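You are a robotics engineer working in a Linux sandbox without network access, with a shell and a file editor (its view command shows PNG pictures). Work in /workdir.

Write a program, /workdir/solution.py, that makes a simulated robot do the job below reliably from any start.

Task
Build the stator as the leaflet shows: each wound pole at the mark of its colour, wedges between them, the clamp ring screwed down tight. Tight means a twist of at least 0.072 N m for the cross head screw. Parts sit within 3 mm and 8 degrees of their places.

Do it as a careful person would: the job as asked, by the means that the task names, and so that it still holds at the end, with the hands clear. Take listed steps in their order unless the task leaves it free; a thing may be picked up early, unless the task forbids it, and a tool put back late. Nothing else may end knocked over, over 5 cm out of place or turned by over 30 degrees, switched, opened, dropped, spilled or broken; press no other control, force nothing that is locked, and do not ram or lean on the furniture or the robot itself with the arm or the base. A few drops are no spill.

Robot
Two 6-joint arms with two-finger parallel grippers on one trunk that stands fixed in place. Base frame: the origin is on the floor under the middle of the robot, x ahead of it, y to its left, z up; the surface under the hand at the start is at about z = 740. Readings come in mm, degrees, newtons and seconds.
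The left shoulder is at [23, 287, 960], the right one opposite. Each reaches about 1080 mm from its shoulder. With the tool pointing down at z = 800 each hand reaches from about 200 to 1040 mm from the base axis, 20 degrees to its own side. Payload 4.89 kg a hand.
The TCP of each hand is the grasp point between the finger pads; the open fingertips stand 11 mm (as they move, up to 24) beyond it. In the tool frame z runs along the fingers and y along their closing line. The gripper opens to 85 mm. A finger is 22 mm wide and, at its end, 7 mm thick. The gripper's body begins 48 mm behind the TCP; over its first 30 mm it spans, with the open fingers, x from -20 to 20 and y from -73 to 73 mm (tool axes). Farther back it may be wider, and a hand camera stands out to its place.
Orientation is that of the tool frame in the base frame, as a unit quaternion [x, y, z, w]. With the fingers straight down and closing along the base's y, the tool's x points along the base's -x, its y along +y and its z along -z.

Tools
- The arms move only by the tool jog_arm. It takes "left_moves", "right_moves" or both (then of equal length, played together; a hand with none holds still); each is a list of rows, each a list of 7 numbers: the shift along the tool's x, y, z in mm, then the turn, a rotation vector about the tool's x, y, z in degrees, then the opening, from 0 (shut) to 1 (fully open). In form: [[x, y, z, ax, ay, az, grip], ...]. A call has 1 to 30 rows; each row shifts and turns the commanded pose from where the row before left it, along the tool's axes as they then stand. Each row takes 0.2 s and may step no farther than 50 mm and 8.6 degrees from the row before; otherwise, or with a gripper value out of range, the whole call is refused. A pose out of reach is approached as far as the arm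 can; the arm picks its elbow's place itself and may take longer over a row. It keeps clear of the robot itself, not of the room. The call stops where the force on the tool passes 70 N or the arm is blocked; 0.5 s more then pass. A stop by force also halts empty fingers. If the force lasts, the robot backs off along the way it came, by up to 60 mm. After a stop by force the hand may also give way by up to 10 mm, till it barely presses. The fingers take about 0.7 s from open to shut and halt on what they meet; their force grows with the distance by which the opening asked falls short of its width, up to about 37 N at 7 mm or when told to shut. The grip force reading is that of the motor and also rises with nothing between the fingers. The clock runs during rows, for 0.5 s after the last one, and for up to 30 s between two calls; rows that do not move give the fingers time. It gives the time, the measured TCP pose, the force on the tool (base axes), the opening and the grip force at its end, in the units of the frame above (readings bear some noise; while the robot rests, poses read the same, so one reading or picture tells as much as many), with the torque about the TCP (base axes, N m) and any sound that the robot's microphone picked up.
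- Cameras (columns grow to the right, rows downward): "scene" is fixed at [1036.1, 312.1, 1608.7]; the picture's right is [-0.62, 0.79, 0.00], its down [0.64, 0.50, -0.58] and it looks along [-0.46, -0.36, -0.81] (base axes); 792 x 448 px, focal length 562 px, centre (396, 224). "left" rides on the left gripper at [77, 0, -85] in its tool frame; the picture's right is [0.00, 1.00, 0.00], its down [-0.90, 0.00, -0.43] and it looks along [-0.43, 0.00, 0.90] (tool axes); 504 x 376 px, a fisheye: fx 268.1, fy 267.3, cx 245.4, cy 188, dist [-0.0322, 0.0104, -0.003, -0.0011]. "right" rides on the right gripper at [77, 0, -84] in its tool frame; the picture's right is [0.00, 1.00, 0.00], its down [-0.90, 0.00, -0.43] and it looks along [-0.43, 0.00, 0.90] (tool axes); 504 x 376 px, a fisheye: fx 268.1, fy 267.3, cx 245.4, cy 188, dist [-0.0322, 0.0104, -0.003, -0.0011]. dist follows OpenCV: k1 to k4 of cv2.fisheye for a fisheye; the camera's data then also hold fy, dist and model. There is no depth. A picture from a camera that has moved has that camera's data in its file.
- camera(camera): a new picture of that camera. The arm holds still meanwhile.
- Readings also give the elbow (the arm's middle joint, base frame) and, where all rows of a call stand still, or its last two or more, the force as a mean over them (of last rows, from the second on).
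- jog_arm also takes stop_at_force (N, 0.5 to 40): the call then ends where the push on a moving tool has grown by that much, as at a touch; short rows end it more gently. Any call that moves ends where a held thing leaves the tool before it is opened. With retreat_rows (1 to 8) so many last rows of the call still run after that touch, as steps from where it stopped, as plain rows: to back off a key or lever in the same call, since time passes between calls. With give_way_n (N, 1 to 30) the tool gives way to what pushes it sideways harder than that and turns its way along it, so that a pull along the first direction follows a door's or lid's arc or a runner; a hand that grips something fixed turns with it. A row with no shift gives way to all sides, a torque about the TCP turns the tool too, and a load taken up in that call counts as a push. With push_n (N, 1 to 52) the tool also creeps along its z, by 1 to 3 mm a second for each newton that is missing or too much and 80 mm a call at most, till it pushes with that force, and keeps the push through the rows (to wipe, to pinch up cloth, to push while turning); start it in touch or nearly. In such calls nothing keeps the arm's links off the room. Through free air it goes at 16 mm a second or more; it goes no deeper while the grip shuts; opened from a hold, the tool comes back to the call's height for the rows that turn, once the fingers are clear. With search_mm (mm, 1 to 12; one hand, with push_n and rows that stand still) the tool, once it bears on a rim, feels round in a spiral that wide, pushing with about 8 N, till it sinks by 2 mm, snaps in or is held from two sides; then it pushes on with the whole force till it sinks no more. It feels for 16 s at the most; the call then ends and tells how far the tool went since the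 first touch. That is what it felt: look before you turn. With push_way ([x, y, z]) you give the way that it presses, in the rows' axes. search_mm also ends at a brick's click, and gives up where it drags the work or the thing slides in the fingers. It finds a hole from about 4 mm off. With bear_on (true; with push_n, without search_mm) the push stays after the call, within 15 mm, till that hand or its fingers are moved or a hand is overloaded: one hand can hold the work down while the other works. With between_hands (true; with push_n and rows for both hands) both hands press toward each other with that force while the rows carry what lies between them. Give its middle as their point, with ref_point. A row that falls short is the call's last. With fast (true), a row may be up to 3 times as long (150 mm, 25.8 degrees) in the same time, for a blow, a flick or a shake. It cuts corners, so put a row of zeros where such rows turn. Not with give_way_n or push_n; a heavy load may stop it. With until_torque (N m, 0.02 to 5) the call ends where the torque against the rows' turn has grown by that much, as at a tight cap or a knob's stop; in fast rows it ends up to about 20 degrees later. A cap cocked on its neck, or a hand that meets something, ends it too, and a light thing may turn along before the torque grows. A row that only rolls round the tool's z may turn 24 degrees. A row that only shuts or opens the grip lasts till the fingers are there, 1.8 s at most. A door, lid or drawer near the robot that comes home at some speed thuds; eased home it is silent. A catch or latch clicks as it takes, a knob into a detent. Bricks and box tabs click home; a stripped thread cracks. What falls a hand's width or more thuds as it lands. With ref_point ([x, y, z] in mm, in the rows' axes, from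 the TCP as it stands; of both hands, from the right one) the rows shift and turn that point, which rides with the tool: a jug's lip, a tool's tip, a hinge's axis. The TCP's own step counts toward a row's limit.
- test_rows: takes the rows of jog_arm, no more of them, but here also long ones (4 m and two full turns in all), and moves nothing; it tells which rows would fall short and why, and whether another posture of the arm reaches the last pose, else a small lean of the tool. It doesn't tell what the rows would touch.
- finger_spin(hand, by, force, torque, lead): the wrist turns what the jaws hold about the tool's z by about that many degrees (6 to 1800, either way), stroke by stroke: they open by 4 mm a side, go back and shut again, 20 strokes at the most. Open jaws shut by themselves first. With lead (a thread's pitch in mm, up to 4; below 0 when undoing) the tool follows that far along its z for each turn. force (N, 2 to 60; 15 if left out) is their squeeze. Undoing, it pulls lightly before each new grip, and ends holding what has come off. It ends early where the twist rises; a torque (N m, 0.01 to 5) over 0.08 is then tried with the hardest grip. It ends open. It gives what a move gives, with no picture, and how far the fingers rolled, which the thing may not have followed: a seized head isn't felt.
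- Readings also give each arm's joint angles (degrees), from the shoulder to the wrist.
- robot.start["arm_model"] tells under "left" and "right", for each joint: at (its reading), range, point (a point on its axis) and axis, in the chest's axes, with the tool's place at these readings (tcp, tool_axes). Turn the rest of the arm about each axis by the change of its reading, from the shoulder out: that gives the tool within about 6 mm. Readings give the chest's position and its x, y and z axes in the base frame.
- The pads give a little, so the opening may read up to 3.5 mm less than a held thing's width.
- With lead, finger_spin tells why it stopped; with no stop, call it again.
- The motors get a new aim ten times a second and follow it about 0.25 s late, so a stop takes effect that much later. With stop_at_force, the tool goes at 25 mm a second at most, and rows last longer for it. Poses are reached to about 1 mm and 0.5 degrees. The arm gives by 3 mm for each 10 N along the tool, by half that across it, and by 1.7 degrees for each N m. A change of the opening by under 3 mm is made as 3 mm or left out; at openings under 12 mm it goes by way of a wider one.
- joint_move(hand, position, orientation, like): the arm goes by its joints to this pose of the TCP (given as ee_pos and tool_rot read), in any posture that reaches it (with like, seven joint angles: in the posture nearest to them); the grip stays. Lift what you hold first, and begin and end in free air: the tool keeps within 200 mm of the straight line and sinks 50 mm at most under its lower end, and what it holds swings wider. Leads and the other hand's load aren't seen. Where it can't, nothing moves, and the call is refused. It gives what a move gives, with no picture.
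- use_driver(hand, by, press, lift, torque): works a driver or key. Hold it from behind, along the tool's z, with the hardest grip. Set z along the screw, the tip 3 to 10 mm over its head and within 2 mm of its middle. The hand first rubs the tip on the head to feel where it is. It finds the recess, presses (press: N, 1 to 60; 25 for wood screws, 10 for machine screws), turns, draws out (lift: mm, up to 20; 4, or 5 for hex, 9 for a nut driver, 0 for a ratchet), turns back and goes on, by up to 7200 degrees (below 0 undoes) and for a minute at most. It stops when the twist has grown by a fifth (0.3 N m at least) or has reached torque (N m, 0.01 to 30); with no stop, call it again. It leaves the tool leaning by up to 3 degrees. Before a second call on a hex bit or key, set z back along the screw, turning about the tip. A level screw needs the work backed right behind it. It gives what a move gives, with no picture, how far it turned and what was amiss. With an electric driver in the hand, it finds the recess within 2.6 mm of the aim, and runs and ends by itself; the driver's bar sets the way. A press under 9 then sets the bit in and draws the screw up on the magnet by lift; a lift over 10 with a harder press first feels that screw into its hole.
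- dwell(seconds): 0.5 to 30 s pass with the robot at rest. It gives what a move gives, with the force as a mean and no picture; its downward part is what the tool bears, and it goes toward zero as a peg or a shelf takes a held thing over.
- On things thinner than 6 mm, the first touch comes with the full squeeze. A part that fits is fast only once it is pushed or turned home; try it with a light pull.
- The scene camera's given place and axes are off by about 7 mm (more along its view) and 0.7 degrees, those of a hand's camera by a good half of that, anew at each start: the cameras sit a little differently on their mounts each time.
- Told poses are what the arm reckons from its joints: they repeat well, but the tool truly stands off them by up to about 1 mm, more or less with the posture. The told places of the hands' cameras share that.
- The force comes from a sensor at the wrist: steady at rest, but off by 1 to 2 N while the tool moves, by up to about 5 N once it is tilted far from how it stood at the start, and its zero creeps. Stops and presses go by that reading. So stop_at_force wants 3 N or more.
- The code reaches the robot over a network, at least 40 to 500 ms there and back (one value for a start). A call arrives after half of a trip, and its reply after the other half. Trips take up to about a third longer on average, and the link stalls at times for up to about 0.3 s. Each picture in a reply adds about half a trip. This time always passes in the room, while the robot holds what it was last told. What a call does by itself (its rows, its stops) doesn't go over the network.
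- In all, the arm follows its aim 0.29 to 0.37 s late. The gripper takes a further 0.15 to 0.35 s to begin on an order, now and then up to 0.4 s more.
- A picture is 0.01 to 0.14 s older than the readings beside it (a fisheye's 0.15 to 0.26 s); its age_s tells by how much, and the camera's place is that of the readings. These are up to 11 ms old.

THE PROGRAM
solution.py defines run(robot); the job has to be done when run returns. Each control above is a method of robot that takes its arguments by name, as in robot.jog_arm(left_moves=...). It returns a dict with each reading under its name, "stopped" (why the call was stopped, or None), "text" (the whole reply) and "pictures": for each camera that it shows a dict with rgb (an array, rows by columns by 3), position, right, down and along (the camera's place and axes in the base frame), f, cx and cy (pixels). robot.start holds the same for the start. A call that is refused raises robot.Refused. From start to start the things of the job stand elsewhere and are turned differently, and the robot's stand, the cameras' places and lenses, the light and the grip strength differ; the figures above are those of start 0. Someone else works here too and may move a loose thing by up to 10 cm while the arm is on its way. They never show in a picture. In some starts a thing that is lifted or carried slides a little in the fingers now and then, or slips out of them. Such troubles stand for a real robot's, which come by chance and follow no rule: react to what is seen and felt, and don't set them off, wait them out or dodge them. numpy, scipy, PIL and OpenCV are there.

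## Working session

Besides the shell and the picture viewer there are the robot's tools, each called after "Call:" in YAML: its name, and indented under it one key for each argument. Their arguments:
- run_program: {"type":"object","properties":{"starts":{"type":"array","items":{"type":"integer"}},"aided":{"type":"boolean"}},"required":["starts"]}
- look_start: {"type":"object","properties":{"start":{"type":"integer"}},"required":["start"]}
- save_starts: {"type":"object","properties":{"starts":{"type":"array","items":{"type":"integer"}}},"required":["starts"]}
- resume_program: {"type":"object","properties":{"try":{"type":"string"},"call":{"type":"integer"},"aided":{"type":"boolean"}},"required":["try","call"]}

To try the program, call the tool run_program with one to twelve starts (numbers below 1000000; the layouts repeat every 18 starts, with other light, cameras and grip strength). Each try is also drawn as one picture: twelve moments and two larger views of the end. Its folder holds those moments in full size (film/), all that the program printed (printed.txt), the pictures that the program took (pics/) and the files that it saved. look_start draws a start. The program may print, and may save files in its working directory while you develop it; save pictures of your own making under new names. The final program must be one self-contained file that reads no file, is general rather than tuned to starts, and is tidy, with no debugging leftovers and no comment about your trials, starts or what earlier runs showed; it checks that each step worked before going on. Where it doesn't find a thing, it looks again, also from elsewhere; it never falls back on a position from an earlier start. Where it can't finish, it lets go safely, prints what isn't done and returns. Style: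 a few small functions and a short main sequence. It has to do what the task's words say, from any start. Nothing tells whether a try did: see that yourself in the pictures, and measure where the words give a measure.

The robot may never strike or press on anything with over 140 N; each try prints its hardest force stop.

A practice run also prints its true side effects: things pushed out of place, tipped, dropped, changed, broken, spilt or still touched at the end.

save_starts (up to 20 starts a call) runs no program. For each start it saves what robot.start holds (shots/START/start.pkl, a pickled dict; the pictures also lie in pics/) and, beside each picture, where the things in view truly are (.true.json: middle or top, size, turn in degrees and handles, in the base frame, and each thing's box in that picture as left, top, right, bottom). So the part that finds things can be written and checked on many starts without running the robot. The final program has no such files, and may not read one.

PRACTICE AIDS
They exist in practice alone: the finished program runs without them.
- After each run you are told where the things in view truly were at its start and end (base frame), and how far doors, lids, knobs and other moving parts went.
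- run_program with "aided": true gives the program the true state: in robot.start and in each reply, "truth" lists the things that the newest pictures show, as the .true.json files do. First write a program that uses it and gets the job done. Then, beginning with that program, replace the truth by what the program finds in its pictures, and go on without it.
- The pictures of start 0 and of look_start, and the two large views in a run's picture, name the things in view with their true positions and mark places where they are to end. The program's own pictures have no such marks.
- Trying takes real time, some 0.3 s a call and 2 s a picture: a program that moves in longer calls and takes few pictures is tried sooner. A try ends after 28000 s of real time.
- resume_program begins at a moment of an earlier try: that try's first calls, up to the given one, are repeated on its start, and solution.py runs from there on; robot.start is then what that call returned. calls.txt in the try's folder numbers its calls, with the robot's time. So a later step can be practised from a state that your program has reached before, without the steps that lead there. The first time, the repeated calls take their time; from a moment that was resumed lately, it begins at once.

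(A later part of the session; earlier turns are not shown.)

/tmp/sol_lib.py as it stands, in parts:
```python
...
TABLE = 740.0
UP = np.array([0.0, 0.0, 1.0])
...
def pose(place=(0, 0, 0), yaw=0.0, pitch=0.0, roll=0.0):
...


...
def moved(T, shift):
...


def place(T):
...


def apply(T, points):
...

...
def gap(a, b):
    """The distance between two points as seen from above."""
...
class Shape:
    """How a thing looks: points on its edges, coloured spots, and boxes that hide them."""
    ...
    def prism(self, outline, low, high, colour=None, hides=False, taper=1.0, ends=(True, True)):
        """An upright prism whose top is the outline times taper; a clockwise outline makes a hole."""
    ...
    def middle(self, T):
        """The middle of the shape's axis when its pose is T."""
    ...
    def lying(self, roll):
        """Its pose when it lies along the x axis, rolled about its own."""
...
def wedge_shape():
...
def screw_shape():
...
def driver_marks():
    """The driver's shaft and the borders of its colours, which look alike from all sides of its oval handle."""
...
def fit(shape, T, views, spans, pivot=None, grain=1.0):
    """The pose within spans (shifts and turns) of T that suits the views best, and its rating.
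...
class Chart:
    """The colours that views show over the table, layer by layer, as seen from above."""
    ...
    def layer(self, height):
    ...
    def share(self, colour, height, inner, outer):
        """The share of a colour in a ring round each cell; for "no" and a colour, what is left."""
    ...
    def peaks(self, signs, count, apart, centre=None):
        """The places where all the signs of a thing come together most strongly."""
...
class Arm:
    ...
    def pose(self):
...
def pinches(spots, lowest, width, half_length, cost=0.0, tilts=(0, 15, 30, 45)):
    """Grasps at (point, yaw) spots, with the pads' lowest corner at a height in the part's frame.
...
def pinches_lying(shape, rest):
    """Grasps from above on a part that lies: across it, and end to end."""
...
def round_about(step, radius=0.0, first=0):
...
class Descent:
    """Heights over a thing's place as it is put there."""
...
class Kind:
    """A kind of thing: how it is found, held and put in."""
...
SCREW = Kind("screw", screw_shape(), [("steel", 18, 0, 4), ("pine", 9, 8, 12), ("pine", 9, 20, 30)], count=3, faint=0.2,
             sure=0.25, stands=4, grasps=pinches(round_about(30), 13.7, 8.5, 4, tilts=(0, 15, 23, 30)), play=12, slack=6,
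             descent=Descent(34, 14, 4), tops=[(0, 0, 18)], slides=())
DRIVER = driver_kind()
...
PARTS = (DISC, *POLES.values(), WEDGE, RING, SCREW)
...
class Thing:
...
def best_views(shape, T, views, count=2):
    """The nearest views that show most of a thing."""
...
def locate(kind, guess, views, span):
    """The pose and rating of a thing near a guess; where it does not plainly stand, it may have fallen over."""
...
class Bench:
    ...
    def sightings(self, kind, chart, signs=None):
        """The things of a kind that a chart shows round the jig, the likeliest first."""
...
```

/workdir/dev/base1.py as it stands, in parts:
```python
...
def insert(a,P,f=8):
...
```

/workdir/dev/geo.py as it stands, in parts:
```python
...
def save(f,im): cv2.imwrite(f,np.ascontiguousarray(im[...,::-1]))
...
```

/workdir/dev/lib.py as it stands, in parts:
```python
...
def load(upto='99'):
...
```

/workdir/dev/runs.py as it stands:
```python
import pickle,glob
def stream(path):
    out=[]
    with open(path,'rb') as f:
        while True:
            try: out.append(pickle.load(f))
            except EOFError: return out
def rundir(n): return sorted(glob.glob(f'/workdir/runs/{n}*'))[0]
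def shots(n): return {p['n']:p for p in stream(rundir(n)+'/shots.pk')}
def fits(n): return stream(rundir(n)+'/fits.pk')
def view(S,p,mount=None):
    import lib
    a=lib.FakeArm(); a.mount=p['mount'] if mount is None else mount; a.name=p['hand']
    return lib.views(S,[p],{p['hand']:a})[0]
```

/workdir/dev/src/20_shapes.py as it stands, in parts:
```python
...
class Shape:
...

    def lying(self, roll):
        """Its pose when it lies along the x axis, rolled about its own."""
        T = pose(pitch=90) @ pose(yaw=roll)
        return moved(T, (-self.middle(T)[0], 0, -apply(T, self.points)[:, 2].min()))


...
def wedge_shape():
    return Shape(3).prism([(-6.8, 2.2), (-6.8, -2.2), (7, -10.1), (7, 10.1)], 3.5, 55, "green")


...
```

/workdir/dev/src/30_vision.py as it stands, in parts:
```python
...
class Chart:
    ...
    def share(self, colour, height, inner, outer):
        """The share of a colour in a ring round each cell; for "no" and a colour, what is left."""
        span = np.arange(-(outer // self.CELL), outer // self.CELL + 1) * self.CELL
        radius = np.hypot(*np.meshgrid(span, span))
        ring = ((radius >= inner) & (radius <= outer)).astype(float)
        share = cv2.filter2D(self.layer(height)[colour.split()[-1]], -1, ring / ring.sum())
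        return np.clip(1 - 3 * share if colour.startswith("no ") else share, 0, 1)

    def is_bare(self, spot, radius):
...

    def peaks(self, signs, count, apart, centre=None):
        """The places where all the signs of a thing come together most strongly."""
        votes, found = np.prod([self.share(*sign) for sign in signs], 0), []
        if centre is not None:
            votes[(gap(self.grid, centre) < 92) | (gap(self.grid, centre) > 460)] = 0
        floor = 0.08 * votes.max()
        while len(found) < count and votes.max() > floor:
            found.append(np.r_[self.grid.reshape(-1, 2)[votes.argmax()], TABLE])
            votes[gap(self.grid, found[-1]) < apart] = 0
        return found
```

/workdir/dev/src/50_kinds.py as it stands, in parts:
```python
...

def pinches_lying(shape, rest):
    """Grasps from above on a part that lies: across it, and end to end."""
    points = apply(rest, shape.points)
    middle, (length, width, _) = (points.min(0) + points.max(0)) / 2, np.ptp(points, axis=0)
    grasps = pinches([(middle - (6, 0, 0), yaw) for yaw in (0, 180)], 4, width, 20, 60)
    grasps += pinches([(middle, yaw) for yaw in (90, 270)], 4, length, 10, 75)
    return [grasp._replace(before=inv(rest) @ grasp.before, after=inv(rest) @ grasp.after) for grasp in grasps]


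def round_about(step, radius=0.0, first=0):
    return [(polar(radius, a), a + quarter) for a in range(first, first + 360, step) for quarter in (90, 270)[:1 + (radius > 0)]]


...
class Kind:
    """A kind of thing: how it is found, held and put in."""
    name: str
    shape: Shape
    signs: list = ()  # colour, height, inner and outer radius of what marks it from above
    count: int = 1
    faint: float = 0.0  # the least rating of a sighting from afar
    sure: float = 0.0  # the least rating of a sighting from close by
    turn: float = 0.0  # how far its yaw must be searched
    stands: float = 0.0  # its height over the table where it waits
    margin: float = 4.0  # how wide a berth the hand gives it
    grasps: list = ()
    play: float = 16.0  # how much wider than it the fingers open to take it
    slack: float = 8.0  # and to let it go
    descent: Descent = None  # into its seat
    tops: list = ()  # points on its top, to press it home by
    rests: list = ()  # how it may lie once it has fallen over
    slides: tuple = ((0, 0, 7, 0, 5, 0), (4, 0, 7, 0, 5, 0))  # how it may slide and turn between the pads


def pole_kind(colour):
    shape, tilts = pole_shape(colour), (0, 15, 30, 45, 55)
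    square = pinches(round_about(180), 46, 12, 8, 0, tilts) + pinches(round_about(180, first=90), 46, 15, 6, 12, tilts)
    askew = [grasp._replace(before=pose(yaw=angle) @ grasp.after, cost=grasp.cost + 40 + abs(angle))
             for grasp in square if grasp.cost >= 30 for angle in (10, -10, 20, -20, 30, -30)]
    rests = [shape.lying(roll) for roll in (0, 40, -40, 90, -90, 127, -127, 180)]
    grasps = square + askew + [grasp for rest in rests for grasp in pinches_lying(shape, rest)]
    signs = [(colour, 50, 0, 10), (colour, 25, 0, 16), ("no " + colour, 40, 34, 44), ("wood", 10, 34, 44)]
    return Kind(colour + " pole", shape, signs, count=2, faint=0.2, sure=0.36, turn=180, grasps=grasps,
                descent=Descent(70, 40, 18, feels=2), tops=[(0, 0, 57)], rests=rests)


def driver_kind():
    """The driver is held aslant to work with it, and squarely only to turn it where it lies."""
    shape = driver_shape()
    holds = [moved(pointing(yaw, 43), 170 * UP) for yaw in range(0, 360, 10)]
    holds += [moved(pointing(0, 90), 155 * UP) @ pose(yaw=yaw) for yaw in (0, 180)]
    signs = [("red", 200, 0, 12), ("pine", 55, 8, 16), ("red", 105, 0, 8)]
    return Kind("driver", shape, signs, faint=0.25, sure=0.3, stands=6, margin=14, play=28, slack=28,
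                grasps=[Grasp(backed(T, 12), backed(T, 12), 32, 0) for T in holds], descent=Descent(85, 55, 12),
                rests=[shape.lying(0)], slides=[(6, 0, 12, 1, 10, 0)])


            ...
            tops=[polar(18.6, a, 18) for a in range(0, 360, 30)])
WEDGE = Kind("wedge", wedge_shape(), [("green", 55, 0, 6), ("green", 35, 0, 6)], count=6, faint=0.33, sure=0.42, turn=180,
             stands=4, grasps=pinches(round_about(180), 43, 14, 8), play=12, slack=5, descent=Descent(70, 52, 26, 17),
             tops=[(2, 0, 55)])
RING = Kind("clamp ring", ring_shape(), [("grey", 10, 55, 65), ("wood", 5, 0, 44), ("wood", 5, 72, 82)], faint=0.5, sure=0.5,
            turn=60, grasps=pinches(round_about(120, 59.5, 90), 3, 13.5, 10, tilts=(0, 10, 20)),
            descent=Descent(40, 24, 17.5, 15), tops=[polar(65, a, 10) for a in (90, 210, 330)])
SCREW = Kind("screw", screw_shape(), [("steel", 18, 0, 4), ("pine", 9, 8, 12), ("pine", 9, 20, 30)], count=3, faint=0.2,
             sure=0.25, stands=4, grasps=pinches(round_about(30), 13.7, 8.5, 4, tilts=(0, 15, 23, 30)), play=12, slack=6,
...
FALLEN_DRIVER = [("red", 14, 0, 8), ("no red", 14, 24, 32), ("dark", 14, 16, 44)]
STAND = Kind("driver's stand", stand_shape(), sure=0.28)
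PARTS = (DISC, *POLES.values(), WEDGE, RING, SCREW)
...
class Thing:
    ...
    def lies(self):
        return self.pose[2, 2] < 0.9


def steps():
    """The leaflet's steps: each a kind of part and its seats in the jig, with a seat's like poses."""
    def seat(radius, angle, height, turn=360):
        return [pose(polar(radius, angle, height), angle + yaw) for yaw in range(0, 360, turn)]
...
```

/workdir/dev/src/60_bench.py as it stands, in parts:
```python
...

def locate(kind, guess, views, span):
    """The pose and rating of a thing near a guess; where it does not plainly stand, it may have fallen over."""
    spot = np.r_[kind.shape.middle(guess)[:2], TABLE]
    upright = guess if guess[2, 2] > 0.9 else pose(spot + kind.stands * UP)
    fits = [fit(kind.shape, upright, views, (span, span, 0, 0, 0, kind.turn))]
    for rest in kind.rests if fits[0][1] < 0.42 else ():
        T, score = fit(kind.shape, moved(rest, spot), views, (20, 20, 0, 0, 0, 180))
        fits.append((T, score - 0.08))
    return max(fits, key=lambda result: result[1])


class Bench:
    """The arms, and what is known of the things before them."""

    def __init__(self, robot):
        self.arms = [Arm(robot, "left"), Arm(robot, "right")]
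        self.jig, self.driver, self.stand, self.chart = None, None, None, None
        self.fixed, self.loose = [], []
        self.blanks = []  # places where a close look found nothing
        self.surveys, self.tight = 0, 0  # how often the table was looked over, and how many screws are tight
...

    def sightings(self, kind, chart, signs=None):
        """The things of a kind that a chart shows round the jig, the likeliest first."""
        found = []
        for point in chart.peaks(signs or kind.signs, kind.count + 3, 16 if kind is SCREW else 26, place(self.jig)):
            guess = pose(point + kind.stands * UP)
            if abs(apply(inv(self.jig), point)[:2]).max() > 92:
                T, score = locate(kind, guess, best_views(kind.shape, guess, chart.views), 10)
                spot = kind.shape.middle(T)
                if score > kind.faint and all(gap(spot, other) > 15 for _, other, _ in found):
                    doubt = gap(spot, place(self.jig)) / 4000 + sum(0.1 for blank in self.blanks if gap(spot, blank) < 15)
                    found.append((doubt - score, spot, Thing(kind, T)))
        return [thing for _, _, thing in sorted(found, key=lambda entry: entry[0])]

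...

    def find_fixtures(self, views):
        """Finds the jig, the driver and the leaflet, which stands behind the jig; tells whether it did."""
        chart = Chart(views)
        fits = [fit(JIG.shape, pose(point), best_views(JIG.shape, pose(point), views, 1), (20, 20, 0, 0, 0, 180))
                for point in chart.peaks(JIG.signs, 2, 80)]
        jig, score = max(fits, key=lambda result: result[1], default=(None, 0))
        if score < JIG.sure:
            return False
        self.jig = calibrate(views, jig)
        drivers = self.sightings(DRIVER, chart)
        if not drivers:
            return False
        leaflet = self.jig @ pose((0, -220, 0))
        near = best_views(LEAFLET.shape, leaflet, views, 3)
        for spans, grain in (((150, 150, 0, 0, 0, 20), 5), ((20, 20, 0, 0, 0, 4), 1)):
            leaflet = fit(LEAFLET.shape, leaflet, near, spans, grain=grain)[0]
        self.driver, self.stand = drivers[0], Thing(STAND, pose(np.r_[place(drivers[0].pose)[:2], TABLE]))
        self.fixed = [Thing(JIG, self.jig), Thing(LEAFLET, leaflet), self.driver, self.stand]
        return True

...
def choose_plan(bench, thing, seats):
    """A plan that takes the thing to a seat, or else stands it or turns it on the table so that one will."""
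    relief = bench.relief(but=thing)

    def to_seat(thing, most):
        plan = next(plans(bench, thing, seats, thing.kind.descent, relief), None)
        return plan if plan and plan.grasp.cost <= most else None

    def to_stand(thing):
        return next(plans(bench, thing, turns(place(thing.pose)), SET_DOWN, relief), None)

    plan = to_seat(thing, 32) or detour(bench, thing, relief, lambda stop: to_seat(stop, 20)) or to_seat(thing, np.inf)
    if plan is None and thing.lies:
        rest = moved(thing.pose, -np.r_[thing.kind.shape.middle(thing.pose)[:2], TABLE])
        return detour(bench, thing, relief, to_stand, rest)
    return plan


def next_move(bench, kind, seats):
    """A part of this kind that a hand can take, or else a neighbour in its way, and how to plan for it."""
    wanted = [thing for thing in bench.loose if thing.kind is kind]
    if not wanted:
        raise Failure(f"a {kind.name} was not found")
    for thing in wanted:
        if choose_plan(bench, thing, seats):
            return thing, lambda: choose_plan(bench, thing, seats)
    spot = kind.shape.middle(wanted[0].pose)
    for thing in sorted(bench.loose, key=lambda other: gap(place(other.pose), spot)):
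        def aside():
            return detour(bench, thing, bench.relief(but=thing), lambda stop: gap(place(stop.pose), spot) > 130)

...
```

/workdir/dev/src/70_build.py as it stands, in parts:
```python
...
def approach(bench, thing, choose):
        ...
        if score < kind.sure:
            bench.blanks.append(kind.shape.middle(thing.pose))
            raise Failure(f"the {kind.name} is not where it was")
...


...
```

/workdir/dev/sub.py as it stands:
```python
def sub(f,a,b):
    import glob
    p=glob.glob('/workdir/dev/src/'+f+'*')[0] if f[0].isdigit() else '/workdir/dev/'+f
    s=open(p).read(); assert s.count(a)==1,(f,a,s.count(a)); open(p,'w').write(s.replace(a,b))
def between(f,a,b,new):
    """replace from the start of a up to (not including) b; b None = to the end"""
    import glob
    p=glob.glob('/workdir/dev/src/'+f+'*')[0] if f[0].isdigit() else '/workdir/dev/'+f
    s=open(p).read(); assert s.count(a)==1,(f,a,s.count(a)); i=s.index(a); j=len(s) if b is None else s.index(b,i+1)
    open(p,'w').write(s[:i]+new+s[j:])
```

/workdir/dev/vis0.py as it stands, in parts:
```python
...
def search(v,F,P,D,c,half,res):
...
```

View /tmp/m.png

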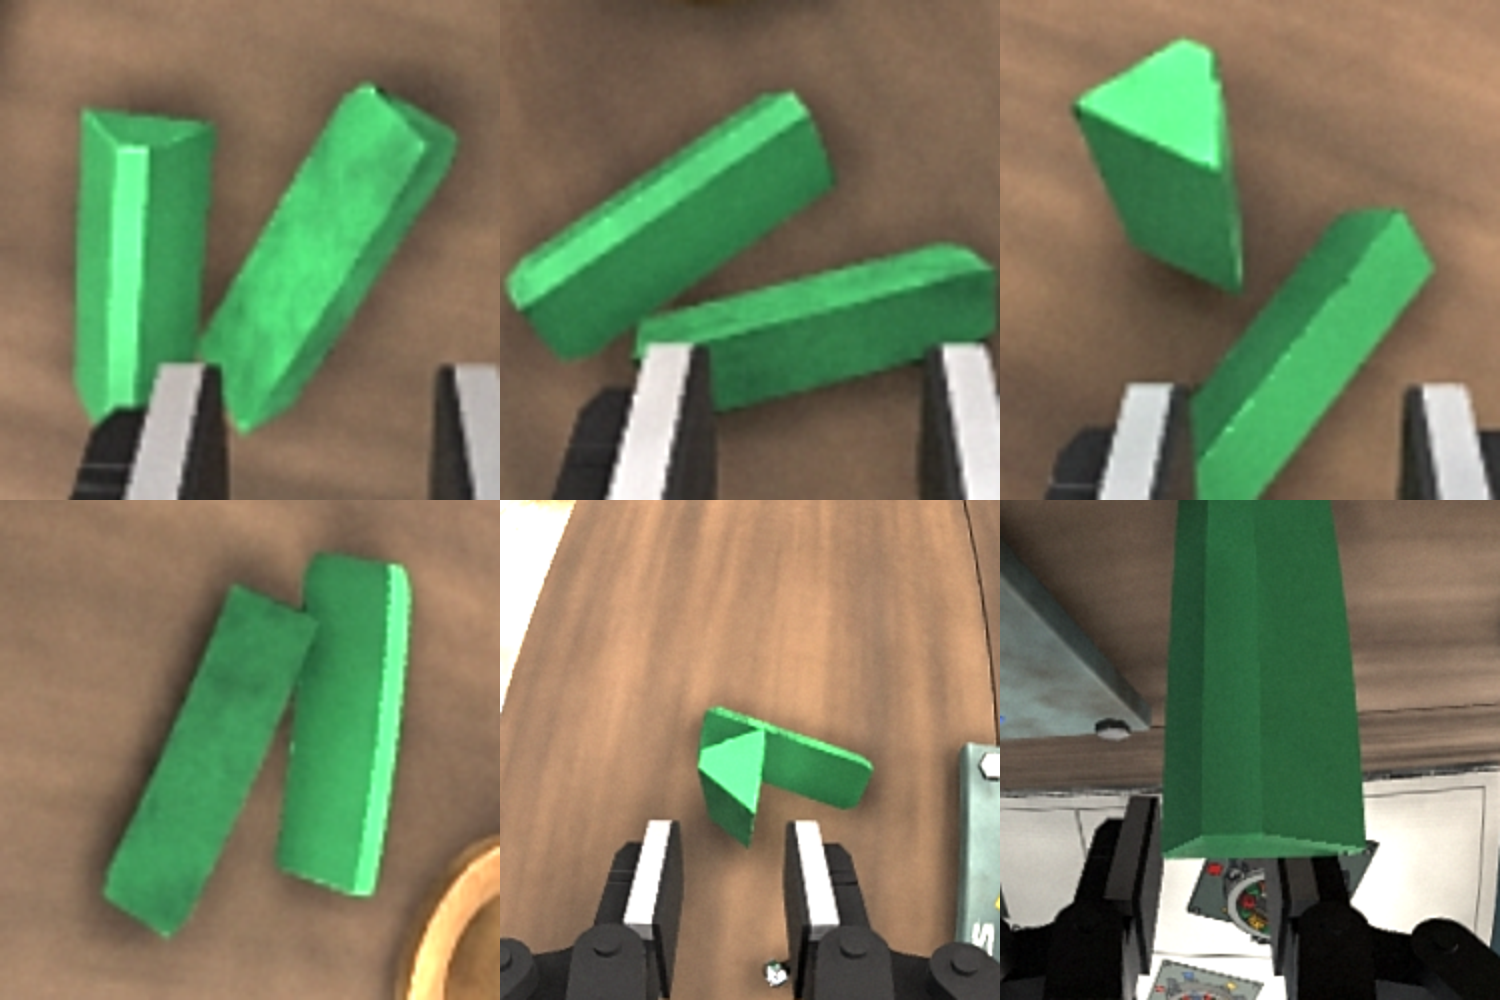

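```bash
cd /workdir; cat > /tmp/w1.py <<'E'
import sys; sys.path.insert(0,'/workdir/dev')
import runs, lib, numpy as np, itertools
S=lib.load(); P=runs.shots('034'); V={n:runs.view(S,P[n]) for n in range(48,78)}
from sol_lib import *
O=np.array([(-6.8, 2.2), (-6.8, -2.2), (7, -10.1), (7, 10.1)])
def shape(h,s):
    return Shape(3).prism(O,h,55,'green',ends=(None,True)).prism(O*s,0,h,'green',taper=1/s,ends=(True,None))
W=[((892,-186),[67,68,72]),((862,-198),[67,68,72]),((742,-11),[66,69])]
sh=shape(5,0.75); found=[]
for c,ns in W:
    for n in ns:
        res=[]
        for roll in (0,120,-120):
            rest=sh.lying(roll)
            T,s=fit(sh,moved(rest,(*c,740)),[V[n]],(4,4,0,0,0,180)); res.append((round(s,2),roll,np.round(sh.middle(T)),np.round(T[:3,2],2),T))
        b=max(res,key=lambda r:r[0]); found.append((n,b[4])); print(c,n,[r[:2] for r in res],b[2:4])
import pickle; pickle.dump(found,open('/tmp/found.pk','wb'))
E
OMP_NUM_THREADS=1 python3 /tmp/w1.py
```

```text
(892, -186) 67 [(np.float64(0.72), 0), (np.float64(0.6), 120), (np.float64(0.6), -120)] (array([ 892., -185.,  747.]), array([ 0.12, -0.99,  0.  ]))
(892, -186) 68 [(np.float64(0.74), 0), (np.float64(0.62), 120), (np.float64(0.64), -120)] (array([ 891., -184.,  747.]), array([ 0.13, -0.99,  0.  ]))
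(892, -186) 72 [(np.float64(0.78), 0), (np.float64(0.65), 120), (np.float64(0.71), -120)] (array([ 892., -185.,  747.]), array([ 0.13, -0.99,  0.  ]))
(862, -198) 67 [(np.float64(0.63), 0), (np.float64(0.66), 120), (np.float64(0.7), -120)] (array([ 862., -197.,  745.]), array([0.25, 0.97, 0.  ]))
(862, -198) 68 [(np.float64(0.5), 0), (np.float64(0.75), 120), (np.float64(0.74), -120)] (array([ 861., -196.,  745.]), array([-0.25, -0.97,  0.  ]))
(862, -198) 72 [(np.float64(0.52), 0), (np.float64(0.73), 120), (np.float64(0.75), -120)] (array([ 861., -197.,  745.]), array([0.25, 0.97, 0.  ]))
(742, -11) 66 [(np.float64(0.49), 0), (np.float64(0.68), 120), (np.float64(0.65), -120)] (array([741., -11., 745.]), array([0.24, 0.97, 0.  ]))
(742, -11) 69 [(np.float64(0.58), 0), (np.float64(0.64), 120), (np.float64(0.63), -120)] (array([742., -10., 745.]), array([0.24, 0.97, 0.  ]))
```

```bash
cd /workdir; cat > /tmp/w2.py <<'E'
import sys; sys.path.insert(0,'/workdir/dev')
import runs, lib, numpy as np, itertools, pickle
S=lib.load(); P=runs.shots('034'); V={n:runs.view(S,P[n]) for n in range(66,74)}
from sol_lib import *
O=np.array([(-6.8, 2.2), (-6.8, -2.2), (7, -10.1), (7, 10.1)])
def shape(h,s,cx=0,sp=1.5):
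    sh=Shape(sp).prism(O,h,55,'green',ends=(None,True)); n=len(sh.edges)
    sh.prism((O-(cx,0))*s,0,h,None,taper=1/s,ends=(True,None)); sh.edges[n:,0]+=cx
    return sh
found=pickle.load(open('/tmp/found.pk','rb'))
FL=pose((0,0,55),roll=180)
for h,s,cx in itertools.product((3,4,5,6,8),(0.6,0.7,0.8),(0,2)):
    sh=shape(h,s,cx); out=[]
    for n,T in found:
        if T[1,2]<0: T=T@FL
        r=[fit(sh,U,[V[n]],(1,1,1,0,0,1))[1] for U in (T,T@FL)]; out.append(r)
    out=np.array(out); print(h,s,cx,round(out.max(1).mean(),3),np.round(out[:,0]-out[:,1],2))
E
OMP_NUM_THREADS=1 python3 /tmp/w2.py
```

```text
3 0.6 0 0.76 [-0.04 -0.01 -0.03  0.02 -0.02  0.01  0.03  0.  ]
3 0.6 2 0.759 [-0.04 -0.01 -0.02  0.01 -0.01  0.01  0.02  0.01]
3 0.7 0 0.765 [-0.04 -0.02 -0.02  0.03 -0.01  0.02  0.02  0.01]
3 0.7 2 0.763 [-0.04 -0.02 -0.02  0.02  0.01  0.01  0.02  0.01]
3 0.8 0 0.769 [-0.02 -0.02 -0.02  0.06  0.01  0.01  0.02  0.01]
3 0.8 2 0.768 [-0.02 -0.02 -0.03  0.04  0.01  0.02  0.01  0.01]
4 0.6 0 0.759 [-0.05 -0.02 -0.03  0.02 -0.02  0.01  0.04  0.01]
4 0.6 2 0.755 [-0.06 -0.02 -0.03  0.01 -0.    0.01  0.02  0.01]
4 0.7 0 0.761 [-0.04 -0.02 -0.03  0.04  0.    0.02  0.03  0.01]
4 0.7 2 0.762 [-0.05 -0.03 -0.03  0.03  0.    0.01  0.02  0.01]
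4 0.8 0 0.768 [-0.03 -0.02 -0.02  0.06  0.01  0.02  0.02  0.01]
4 0.8 2 0.768 [-0.03 -0.03 -0.03  0.06  0.    0.02  0.01  0.01]
5 0.6 0 0.75 [-0.05 -0.03 -0.03  0.01 -0.02  0.01  0.04  0.  ]
5 0.6 2 0.753 [-0.06 -0.03 -0.03  0.01  0.    0.01  0.03  0.01]
5 0.7 0 0.758 [-0.05 -0.03 -0.03  0.04  0.01  0.02  0.03  0.01]
5 0.7 2 0.756 [-0.05 -0.03 -0.03  0.04  0.01  0.01  0.02  0.  ]
5 0.8 0 0.767 [-0.03 -0.03 -0.03  0.05  0.01  0.02  0.02  0.01]
5 0.8 2 0.765 [-0.03 -0.03 -0.03  0.06  0.01  0.02  0.01  0.01]
6 0.6 0 0.749 [-0.05 -0.02 -0.02  0.03 -0.03  0.01  0.04 -0.  ]
6 0.6 2 0.745 [-0.05 -0.01 -0.02  0.   -0.01  0.01  0.03  0.  ]
6 0.7 0 0.754 [-0.05 -0.02 -0.03  0.03 -0.    0.01  0.03  0.  ]
6 0.7 2 0.751 [-0.06 -0.02 -0.02  0.03  0.    0.01  0.02 -0.  ]
6 0.8 0 0.763 [-0.03 -0.02 -0.02  0.05  0.01  0.01  0.02  0.01]
6 0.8 2 0.763 [-0.03 -0.02 -0.03  0.05  0.01  0.01  0.01  0.01]
8 0.6 0 0.74 [-0.05 -0.02 -0.03  0.02 -0.03  0.01  0.04 -0.01]
8 0.6 2 0.736 [-0.06 -0.02 -0.02  0.01 -0.01  0.01  0.03 -0.01]
8 0.7 0 0.745 [-0.06 -0.02 -0.04  0.03 -0.    0.01  0.03 -0.01]
8 0.7 2 0.743 [-0.06 -0.02 -0.03  0.02  0.01  0.01  0.02 -0.01]
8 0.8 0 0.757 [-0.04 -0.02 -0.02  0.04  0.01  0.02  0.02 -0.  ]
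8 0.8 2 0.756 [-0.04 -0.02 -0.03  0.04  0.01  0.02  0.01  0.  ]
```

```bash
cd /workdir; cat > /tmp/w3.py <<'E'
import sys,glob; sys.path.insert(0,'/workdir/dev')
import runs, lib, numpy as np, re
S=lib.load()
from sol_lib import *
def jigof(run):
    l=[l for l in open(runs.rundir(run)+'/log.txt') if 'CAL' in l][-1]; m=re.search(r'CAL \[([^\]]+)\] (\S+)',l); return pose(eval(m.group(1)),float(m.group(2)))
CANDS={'steel':[("steel",6,0,5),("wood",2,14,24)],'grey':[("grey",6,0,5),("wood",2,14,24)],'grey2':[("grey",6,0,5),("wood",2,14,24),("no grey",2,14,24)],'steel2':[("steel",6,0,5),("wood",2,14,24),("no grey",2,14,24)]}
def test(run,ns,jig,true):
    P=runs.shots(run); ch=Chart([runs.view(S,P[n],P[max(P)]['mount'] if False else None) for n in ns])
    for name,signs in CANDS.items():
        votes=np.prod([ch.share(*s) for s in signs],0); pk=ch.peaks(signs,6,16,place(jig))
        out=[]
        for p in pk:
            v=votes[gap(ch.grid,p)<1].max(); d=min([gap(p,t) for t in true],default=99)
            out.append(f"{v:.2f}{'*%.0f'%d if d<12 else str((int(p[0]),int(p[1])))}")
        print(run,ns[0],name,' '.join(out))
jig=jigof('031_start1023')
for k in (48,54,60): test('034',range(k,k+6),jig,[(772,-256),(560,9),(675,-20)])
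for k in (49,56,62): test('031_start1023',range(k,k+6),jig,[(540,-1)])
E
OMP_NUM_THREADS=1 python3 /tmp/w3.py
```

```text
034 48 steel 1.00(326, -248) 1.00(342, -268) 1.00(486, -332) 1.00(310, -240) 1.00(326, -264) 1.00(358, -280)
034 48 grey 0.73(370, -204) 0.71(390, -240) 0.70(510, -220) 0.69(406, -176) 0.69(498, -160) 0.68(506, -204)
034 48 grey2 0.50*6 0.43*4 0.42*4 0.21(666, -292) 0.20(366, -204) 0.19(1066, -228)
034 48 steel2 1.00(326, -248) 1.00(342, -268) 1.00(310, -240) 1.00(486, -332) 0.99(326, -264) 0.99(358, -280)
034 54 steel 1.00(334, -320) 1.00(322, -308) 1.00(346, -336) 1.00(374, -368) 1.00(330, -336) 1.00(390, -384)
034 54 grey 0.72(502, -164) 0.72(370, -204) 0.70(510, -216) 0.69(434, -164) 0.69(506, -200) 0.69(402, -180)
034 54 grey2 0.50*2 0.45*2 0.37*4 0.27(282, -344) 0.27(278, -180) 0.22(282, -428)
034 54 steel2 1.00(334, -320) 1.00(322, -308) 1.00(346, -336) 1.00(374, -368) 1.00(330, -336) 1.00(390, -384)
034 60 steel 1.00(314, -252) 1.00(322, -268) 1.00(322, -284) 1.00(342, -292) 1.00(426, -404) 1.00(310, -296)
034 60 grey 0.72(502, -164) 0.72(370, -204) 0.71(510, -228) 0.71*4 0.71(510, -212) 0.70(434, -164)
034 60 grey2 0.59*6 0.47*2 0.36*4 0.24(278, -336) 0.24(278, 16) 0.24(278, -32)
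034 60 steel2 1.00(314, -252) 1.00(322, -268) 1.00(322, -284) 1.00(342, -292) 1.00(426, -404) 1.00(310, -296)
031_start1023 49 steel 1.00(482, -324) 1.00(322, -236) 1.00(350, -268) 1.00(398, -292) 1.00(322, -260) 1.00(322, -280)
031_start1023 49 grey 0.64*4 0.62(466, -368) 0.61(574, -76) 0.58(746, -76) 0.58(574, -252) 0.53(882, -352)
031_start1023 49 grey2 0.61*2 0.21(1066, -228) 0.20(682, -292) 0.17(666, -288) 0.16(1026, 108) 0.14(366, -492)
031_start1023 49 steel2 1.00(322, -236) 1.00(350, -268) 1.00(398, -292) 1.00(322, -260) 1.00(322, -280) 1.00(354, -292)
031_start1023 56 steel 1.00(314, -296) 1.00(410, -408) 1.00(374, -368) 1.00(394, -400) 1.00(414, -424) 1.00(386, -384)
031_start1023 56 grey 0.65(470, -368) 0.62(574, -80) 0.60(574, -252) 0.58(882, -352) 0.57(746, -80) 0.56*2
031_start1023 56 grey2 0.56*2 0.27(278, -176) 0.25(282, -332) 0.21(278, -348) 0.20(278, -224) 0.18(282, -428)
031_start1023 56 steel2 1.00(314, -296) 1.00(410, -408) 1.00(414, -424) 1.00(394, -412) 1.00(374, -368) 1.00(394, -396)
031_start1023 62 steel 1.00(326, -264) 1.00(314, -252) 1.00(342, -284) 1.00(326, -280) 1.00(314, -292) 1.00(350, -312)
031_start1023 62 grey 0.63(574, -76) 0.62(470, -368) 0.59(746, -76) 0.59(574, -252) 0.58*2 0.55(882, -352)
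031_start1023 62 grey2 0.58*2 0.28(282, 8) 0.23(278, -336) 0.23(274, -56) 0.22(278, 24) 0.21(1090, -292)
031_start1023 62 steel2 1.00(326, -264) 1.00(314, -252) 1.00(342, -284) 1.00(326, -280) 1.00(314, -292) 0.99(350, -312)
```

```bash
cd /workdir; cat > /tmp/w4.py <<'E'
import sys,glob; sys.path.insert(0,'/workdir/dev')
import runs, lib, numpy as np, re, cv2
S=lib.load()
from sol_lib import *
ims=[]
for d in sorted(glob.glob('/workdir/runs/027*')+glob.glob('/workdir/runs/031*')+glob.glob('/workdir/runs/028_start2')):
    run=d.split('/')[-1]; P={p['n']:p for p in runs.stream(d+'/shots.pk')}
    mounts={p['hand']:p['mount'] for p in P.values() if p['n']>11}
    ch=Chart([runs.view(S,P[n],mounts.get(P[n]['hand'])) for n in range(6)])
    L=ch.layer(12); im=np.dstack([L['pine'],L['wood']*0.3,ch.layer(2)['grey']])
    im=(im*255).astype(np.uint8)[30:270].copy(); cv2.putText(im,run[4:],(3,14),0,0.5,(255,255,255)); ims.append(im)
ims+= [0*ims[0]]*(-len(ims)%7)
W=np.vstack([np.hstack(ims[i:i+7]) for i in range(0,len(ims),7)])
from PIL import Image; Image.fromarray(W).save('/tmp/m.png')
E
OMP_NUM_THREADS=1 python3 /tmp/w4.py
```

```text
(no output)
```

View /tmp/m.png

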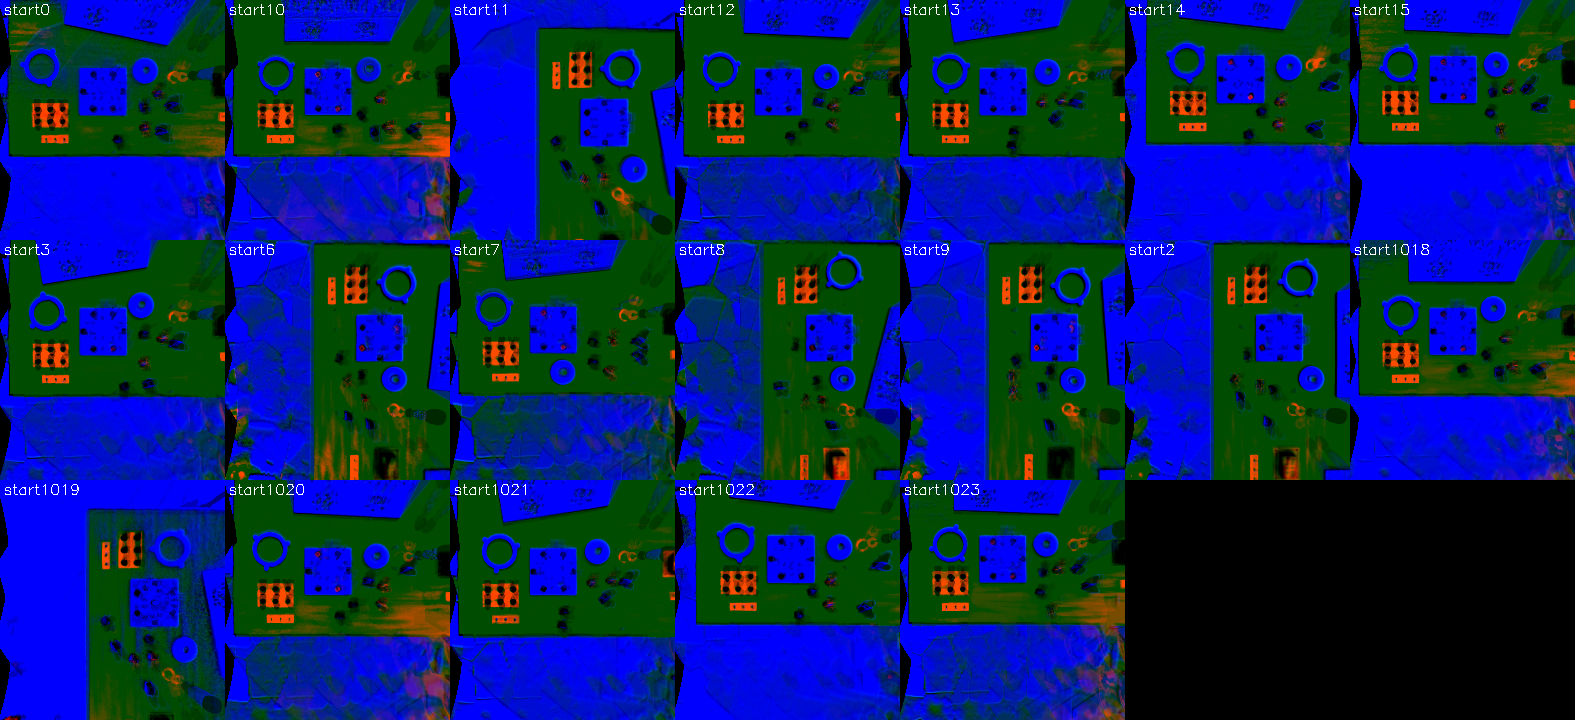

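```bash
cd /workdir; cat > /tmp/w5.py <<'E'
import sys,glob; sys.path.insert(0,'/workdir/dev')
import runs, lib, numpy as np, re, cv2, pickle
S=lib.load()
from sol_lib import *
for d in sorted(glob.glob('/workdir/runs/027*')+glob.glob('/workdir/runs/031*')+glob.glob('/workdir/runs/028_start2')):
    run=d.split('/')[-1]; P={p['n']:p for p in runs.stream(d+'/shots.pk')}
    mounts={p['hand']:p['mount'] for p in P.values() if p['n']>11}
    ch=Chart([runs.view(S,P[n],mounts.get(P[n]['hand'])) for n in range(6)])
    st=pickle.load(open(sorted(glob.glob(d+'/state*.pkl'),key=lambda f:int(f.split('state')[-1][:-4]))[0],'rb'))
    W=[place(T) for n,T in st['loose'] if n=='wedge']; C=[place(T) for n,T in st['loose'] if n=='screw']; jig=place(st['jig'])
    drv=[place(T) for n,T in st['fixed'] if n=='driver']
    out=[]
    for args in ((9,8,14),(9,10,20),(12,12,26)):
        sh=ch.share('pine',*args); at=lambda p: sh.ravel()[gap(ch.grid,p).argmin()]
        bare=(gap(ch.grid,jig)<260)&(gap(ch.grid,jig)>130)&(ch.share('wood',0,0,24)>0.9)
        for p in W+C: bare&=gap(ch.grid,p)>62
        bare&=gap(ch.grid,drv[0])>70
        out.append(f"W {min(map(at,W)):.2f} S {min(map(at,C)):.2f} D {at(drv[0]):.2f} bare {sh[bare].max():.2f}")
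    print(run[4:].ljust(10),' | '.join(out))
E
OMP_NUM_THREADS=1 python3 /tmp/w5.py
```

```text
start0     W 0.22 S 0.74 D 0.27 bare 0.19 | W 0.45 S 0.71 D 0.34 bare 0.13 | W 0.48 S 0.47 D 0.38 bare 0.11
start10    W 0.18 S 0.93 D 0.09 bare 0.31 | W 0.34 S 0.72 D 0.16 bare 0.27 | W 0.32 S 0.46 D 0.23 bare 0.24
start11    W 0.13 S 0.88 D 0.48 bare 0.05 | W 0.44 S 0.72 D 0.53 bare 0.06 | W 0.39 S 0.46 D 0.52 bare 0.06
start12    W 0.13 S 0.83 D 0.09 bare 0.02 | W 0.38 S 0.68 D 0.32 bare 0.02 | W 0.39 S 0.47 D 0.34 bare 0.02
start13    W 0.16 S 0.88 D 0.14 bare 0.05 | W 0.19 S 0.67 D 0.38 bare 0.04 | W 0.23 S 0.43 D 0.35 bare 0.04
start14    W 0.16 S 0.90 D 0.60 bare 0.03 | W 0.44 S 0.77 D 0.60 bare 0.05 | W 0.48 S 0.50 D 0.55 bare 0.07
start15    W 0.13 S 0.78 D 0.38 bare 0.10 | W 0.47 S 0.63 D 0.45 bare 0.06 | W 0.58 S 0.43 D 0.40 bare 0.05
start3     W 0.17 S 0.77 D 0.26 bare 0.03 | W 0.44 S 0.58 D 0.38 bare 0.05 | W 0.45 S 0.44 D 0.34 bare 0.06
start6     W 0.18 S 0.86 D 0.24 bare 0.20 | W 0.44 S 0.61 D 0.40 bare 0.15 | W 0.45 S 0.37 D 0.47 bare 0.13Traceback (most recent call last):
  File "/tmp/w5.py", line 9, in <module>
    st=pickle.load(open(sorted(glob.glob(d+'/state*.pkl'),key=lambda f:int(f.split('state')[-1][:-4]))[0],'rb'))
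                        ~~~~~~~~~~~~~~~~~~~~~~~~~~~~~~~~~~~~~~~~~~~~~~~~~~~~~~~~~~~~~~~~~~~~~~~~~~~~~~^^^
IndexError: list index out of range
```

```bash
cd /workdir; rm -rf /tmp/src_before_strays; cp -r dev/src /tmp/src_before_strays; python3 - <<'E'
import sys; sys.path.insert(0,'dev')
from sub import *
sub('20','''    def lying(self, roll):
        """Its pose when it lies along the x axis, rolled about its own."""
        T = pose(pitch=90) @ pose(yaw=roll)
''','''    def lying(self, roll, pitch=90):
        """Its pose when it lies along the x axis, rolled about its own."""
        T = pose(pitch=pitch) @ pose(yaw=roll)
''')
sub('20','''    return Shape(3).prism([(-6.8, 2.2), (-6.8, -2.2), (7, -10.1), (7, 10.1)], 3.5, 55, "green")
''','''    outline = np.array([(-6.8, 2.2), (-6.8, -2.2), (7, -10.1), (7, 10.1)])
    shape = Shape(2.5).prism(outline, 4, 55, "green", ends=(None, True))
    return shape.prism(0.8 * outline, 0, 4, taper=1.25, ends=(True, None))
''')
sub('30','''        """The share of a colour in a ring round each cell; for "no" and a colour, what is left."""''',
'''        """The share of a colour in a ring round each cell; after "no" or "all", how well that word holds."""''')
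sub('30','''        return np.clip(1 - 3 * share if colour.startswith("no ") else share, 0, 1)
''','''        return np.clip({"no": 1 - 3 * share, "all": 3 * share - 1.35}.get(colour.split()[0], share), 0, 1)
''')
between('50','def pinches_lying','def round_about','''def pinches_lying(shape, rest, height, lowest):
    """Grasps from above on a part that lies: across it at a height on its axis, and end to end."""
    points = apply(rest, shape.points)
    middle, (length, width, _) = (points.min(0) + points.max(0)) / 2, np.ptp(points, axis=0)
    across = (apply(rest, height * UP)[0], middle[1])
    grasps = pinches([(across, yaw) for yaw in (0, 180)], lowest, width, length / 3, 60)
    grasps += pinches([(middle, yaw) for yaw in (90, 270)], lowest, length, width / 3, 75)
    return [grasp._replace(before=inv(rest) @ grasp.before, after=inv(rest) @ grasp.after) for grasp in grasps]


''')
sub('50','for grasp in pinches_lying(shape, rest)]','for grasp in pinches_lying(shape, rest, 23.5, 4)]')
sub('50','''    count: int = 1
''','''    strays: list = ()  # and once it has fallen, where those would fail
    count: int = 1
''')
sub('50','''def driver_kind():''','''def wedge_kind():
    shape, signs = wedge_shape(), [("green", 55, 0, 6), ("green", 35, 0, 6)]
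    rests = [shape.lying(roll) for roll in (0, 120, -120)]
    grasps = pinches(round_about(180), 43, 14, 8) + [grasp for rest in rests for grasp in pinches_lying(shape, rest, 35, 2)]
    return Kind("wedge", shape, signs, [("green", 8, 0, 14)], count=6, faint=0.33, sure=0.42, turn=180, stands=4,
                grasps=grasps, play=12, slack=5, descent=Descent(70, 52, 26, 17), tops=[(2, 0, 55)], rests=rests)


def screw_kind():
    shape, signs = screw_shape(), [("steel", 18, 0, 4), ("all pine", 9, 8, 14), ("pine", 9, 20, 30)]
    rest, strays = shape.lying(0, 80), [("grey", 6, 0, 5), ("wood", 2, 14, 24), ("no grey", 2, 14, 24)]
    grasps = pinches(round_about(30), 13.7, 8.5, 4, tilts=(0, 15, 23, 30)) + pinches_lying(shape, rest, 15.3, 2)
    return Kind("screw", shape, signs, strays, count=3, faint=0.2, sure=0.25, stands=4, grasps=grasps, play=12, slack=6,
                descent=Descent(34, 14, 4), tops=[(0, 0, 18)], rests=[rest], slides=())


def driver_kind():''')
sub('50','''    return Kind("driver", shape, signs, faint''','''    strays = [("red", 14, 0, 8), ("no red", 14, 24, 32), ("dark", 14, 16, 44)]
    return Kind("driver", shape, signs, strays, faint''')
between('50','WEDGE = Kind(','RING = Kind(','')
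between('50','SCREW = Kind(','STAND = Kind(','''WEDGE, SCREW, DRIVER = wedge_kind(), screw_kind(), driver_kind()
DRIVER_MARKS = driver_marks()
''')
between('60','def locate(','class Bench','''def locate(kind, guess, views, span):
    """The pose and rating of a thing near a guess; on the table, where it does not plainly stand, it may lie."""
    spot, lay = np.r_[kind.shape.middle(guess)[:2], TABLE], guess[2, 2] < 0.9
    T, score = fit(kind.shape, pose(spot) if lay else guess, views, (span, span, 0, 0, 0, kind.turn))
    fits = [(T, score - 0.08 * lay)]
    for rest in kind.rests if lay or score < 0.42 and guess[2, 3] < TABLE + 2 else ():
        T, score = fit(kind.shape, moved(rest, spot), views, (20, 20, 0, 0, 0, 180))
        fits.append((T, score - 0.08))
    return max(fits, key=lambda result: result[1])


''')
between('60','    def sightings(','    def find_fixtures','''    def sightings(self, kind, chart):
        """The things of a kind that a chart shows round the jig, the likeliest first."""
        searches, found, things = [(kind.signs, kind.stands, 0)], [], []
        if kind.strays and self.surveys > 1:
            searches.append((kind.strays, 0, 0.1))
        for signs, height, doubt in searches:
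            for point in chart.peaks(signs, kind.count + 3, 16 if kind is SCREW else 26, self.jig):
                guess = pose(point + height * UP)
                T, score = locate(kind, guess, best_views(kind.shape, guess, chart.views), 10)
                spot = kind.shape.middle(T)
                blanks = sum(gap(spot, blank) < 15 for blank in self.blanks)
                if score > kind.faint:
                    found.append((doubt + 0.1 * blanks + gap(spot, place(self.jig)) / 4000 - score, Thing(kind, T)))
        for _, thing in sorted(found, key=lambda entry: entry[0]):
            if all(gap(thing.middle, other.middle) > 15 for other in things):
                things.append(thing)
        return things

    def take_stock(self, views):
        self.chart, self.loose = Chart(views), []
        for kind in PARTS:
            missing = kind.count - sum(thing.kind is kind for thing in self.fixed)
            self.loose += self.sightings(kind, self.chart)[:missing] if missing else []
        for driver in self.sightings(DRIVER, self.chart)[:1]:
            self.driver.pose = driver.pose

''')
between('30','    def peaks(',None,'''    def peaks(self, signs, count, apart, jig=None):
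        """The places where all the signs of a thing come together most strongly; given the jig, round that."""
        votes, found = np.prod([self.share(*sign) for sign in signs], 0), []
        if jig is not None:
            offsets = (self.grid - jig[:2, 3]) @ jig[:2, :2]
            votes[(abs(offsets).max(-1) < 92) | (norm(offsets, axis=-1) > 460)] = 0
        floor = 0.08 * votes.max()
        while len(found) < count and votes.max() > floor:
            found.append(np.r_[self.grid.reshape(-1, 2)[votes.argmax()], TABLE])
            votes[gap(self.grid, found[-1]) < apart] = 0
        return found
''')
sub('50','''        return self.pose[2, 2] < 0.9
''','''        return self.pose[2, 2] < 0.9

    @property
    def middle(self):
        return self.kind.shape.middle(self.pose)
''')
sub('60','-np.r_[thing.kind.shape.middle(thing.pose)[:2], TABLE]','-np.r_[thing.middle[:2], TABLE]')
sub('60','spot = kind.shape.middle(wanted[0].pose)','spot = wanted[0].middle')
sub('70','bench.blanks.append(kind.shape.middle(thing.pose))','bench.blanks.append(thing.middle)')
E
cat /tmp/t4.py; cat /tmp/t6.py
```

```text
import sys; sys.path.insert(0,'/workdir/dev')
from lib import *
S=load('60'); from sol_lib import *
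import pickle
for i in map(int,sys.argv[1:]):
    t=time.time(); b=Bench(FakeRobot()); V=bviews(S,b,survey(i)); ok=b.find_fixtures(V); t1=time.time(); b.take_stock(V)
    L=b.fixed[1].pose; tl=[x for x in truths(i) if 'leaflet' in x['name']]
    print(i,ok,'leaf',apply(L,(0,-96,0))[:2].round(),yawof(L),tl and (tl[0]['centre'][:2],tl[0]['yaw']),'drv',place(b.driver.pose).round(),[sum(x.kind is k for x in b.loose) for k in PARTS],'screws',[place(x.pose)[:2].round().tolist() for x in b.loose if x.kind is SCREW],round(t1-t),round(time.time()-t1),flush=True)
    pickle.dump(dict(jig=b.jig,leaf=L,drv=b.driver.pose,loose=[(x.kind.name,x.pose) for x in b.loose],grid=b.chart.layer(0),mounts=[a.mount for a in b.arms]),open(f'/tmp/world{i}.pkl','wb'))
import sys; sys.path.insert(0,'/tmp'); sys.path.insert(0,'/workdir/dev')
from t5 import *
rng=np.random.default_rng(int(sys.argv[1]))
def move(b,kind,seats):
    th,ch=next_move(b,kind,sum(seats,[])); p=ch(); a=p.arm
    k=[k for k,s in enumerate(seats) if any(T is p.goal for T in s)]; tag=''
    for o in b.arms:
        if o is not a: setpose(o,moved(pointing(0),(350,-400*o.side,1150)))
    try:
        a.thing=None; setpose(a,a.pose,p.grasp.width+kind.play); G=backed(th.pose@p.grasp.before,50); a.route(G,b.relief())
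        setpose(a,moved(th.pose@p.grasp.before,25*UP),p.grasp.width); a.thing,a.held=th,inv(p.grasp.after)
        G=moved(p.goal@p.grasp.after,UP*(kind.descent if k else SET_DOWN).entry); a.route(G,b.relief(but=th)); setpose(a,moved(G,20*UP))
    except Failure as e: tag='!ROUTE'
    a.thing=None; th.pose=p.goal
    if k: seats.pop(k[0]); b.loose.remove(th); b.fixed.append(th)
    return f"{'' if th.kind is kind else 'aside-'}{a.name[0]}{p.grasp.cost:.0f}{'' if k else 'S' if p.goal[2,2]>.9 else 'L'}{tag}"
for i in map(int,sys.argv[2:]):
  for rep in range(2):
    b=world(i); which=rng.integers(6); n=0; t=time.time()
    for kind,seats in list(steps())[:4]:
        seats=[[b.jig@T for T in s] for s in seats]
        while seats:
            th=[x for x in b.loose if x.kind is kind][0]
            if kind is not DISC and n==which:
                others=np.vstack([apply(x.pose,x.kind.shape.points) for x in b.fixed+b.loose if x is not th]); r=rng.choice([0,3,4,7,7,1,5])
                while True:
                    T=pose(place(th.pose)+polar(rng.uniform(10,45),rng.uniform(0,360)),rng.uniform(0,360))@kind.rests[r]
                    P=apply(T,kind.shape.points[::3])
                    if gap(P[:,None],others[None,::2]).min()>3 and abs(apply(inv(b.jig),P)[:,:2]).max(1).min()>92: break
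                th.pose=T; out=[]; spot=kind.shape.middle(T)
                try:
                    while th in b.loose and len(out)<7: out.append(move(b,kind,seats))
                except Failure as e: out.append('FAIL')
                print(i,kind.name[:3],spot[:2].round(),'rest',r,'tab',round(np.degrees(np.arctan2(T[1,2],T[0,2]))),out,f'{time.time()-t:.0f}s',flush=True); n=99; break
            k=len(seats)
            while len(seats)==k: move(b,kind,seats)
            n+=kind is not DISC
        if n>50: break
```

```bash
cd /workdir; cat > /tmp/w5.py <<'E'
import sys,glob; sys.path.insert(0,'/workdir/dev')
import runs, lib, numpy as np, re, cv2, pickle
S=lib.load()
from sol_lib import *
ims=[]
for d in sorted(glob.glob('/workdir/runs/027*')+glob.glob('/workdir/runs/031*')+glob.glob('/workdir/runs/028_start2')):
    run=d.split('/')[-1]; P={p['n']:p for p in runs.stream(d+'/shots.pk')}
    mounts={p['hand']:p['mount'] for p in P.values() if p['n']>11}
    ch=Chart([runs.view(S,P[n],mounts.get(P[n]['hand'])) for n in range(6)])
    L=ch.layer(12); im=np.dstack([ch.share('pine',12,0,6)>0.8,L['pine']*0.6,ch.share('all pine',9,8,14)])
    im=(im*255).astype(np.uint8)[30:270].copy(); cv2.putText(im,run[4:],(3,14),0,0.5,(255,255,255)); ims.append(im)
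ims+= [0*ims[0]]*(-len(ims)%7)
W=np.vstack([np.hstack(ims[i:i+7]) for i in range(0,len(ims),7)])
from PIL import Image; Image.fromarray(W).save('/tmp/m.png')
E
OMP_NUM_THREADS=1 python3 /tmp/w5.py
```

```text
(no output)
```

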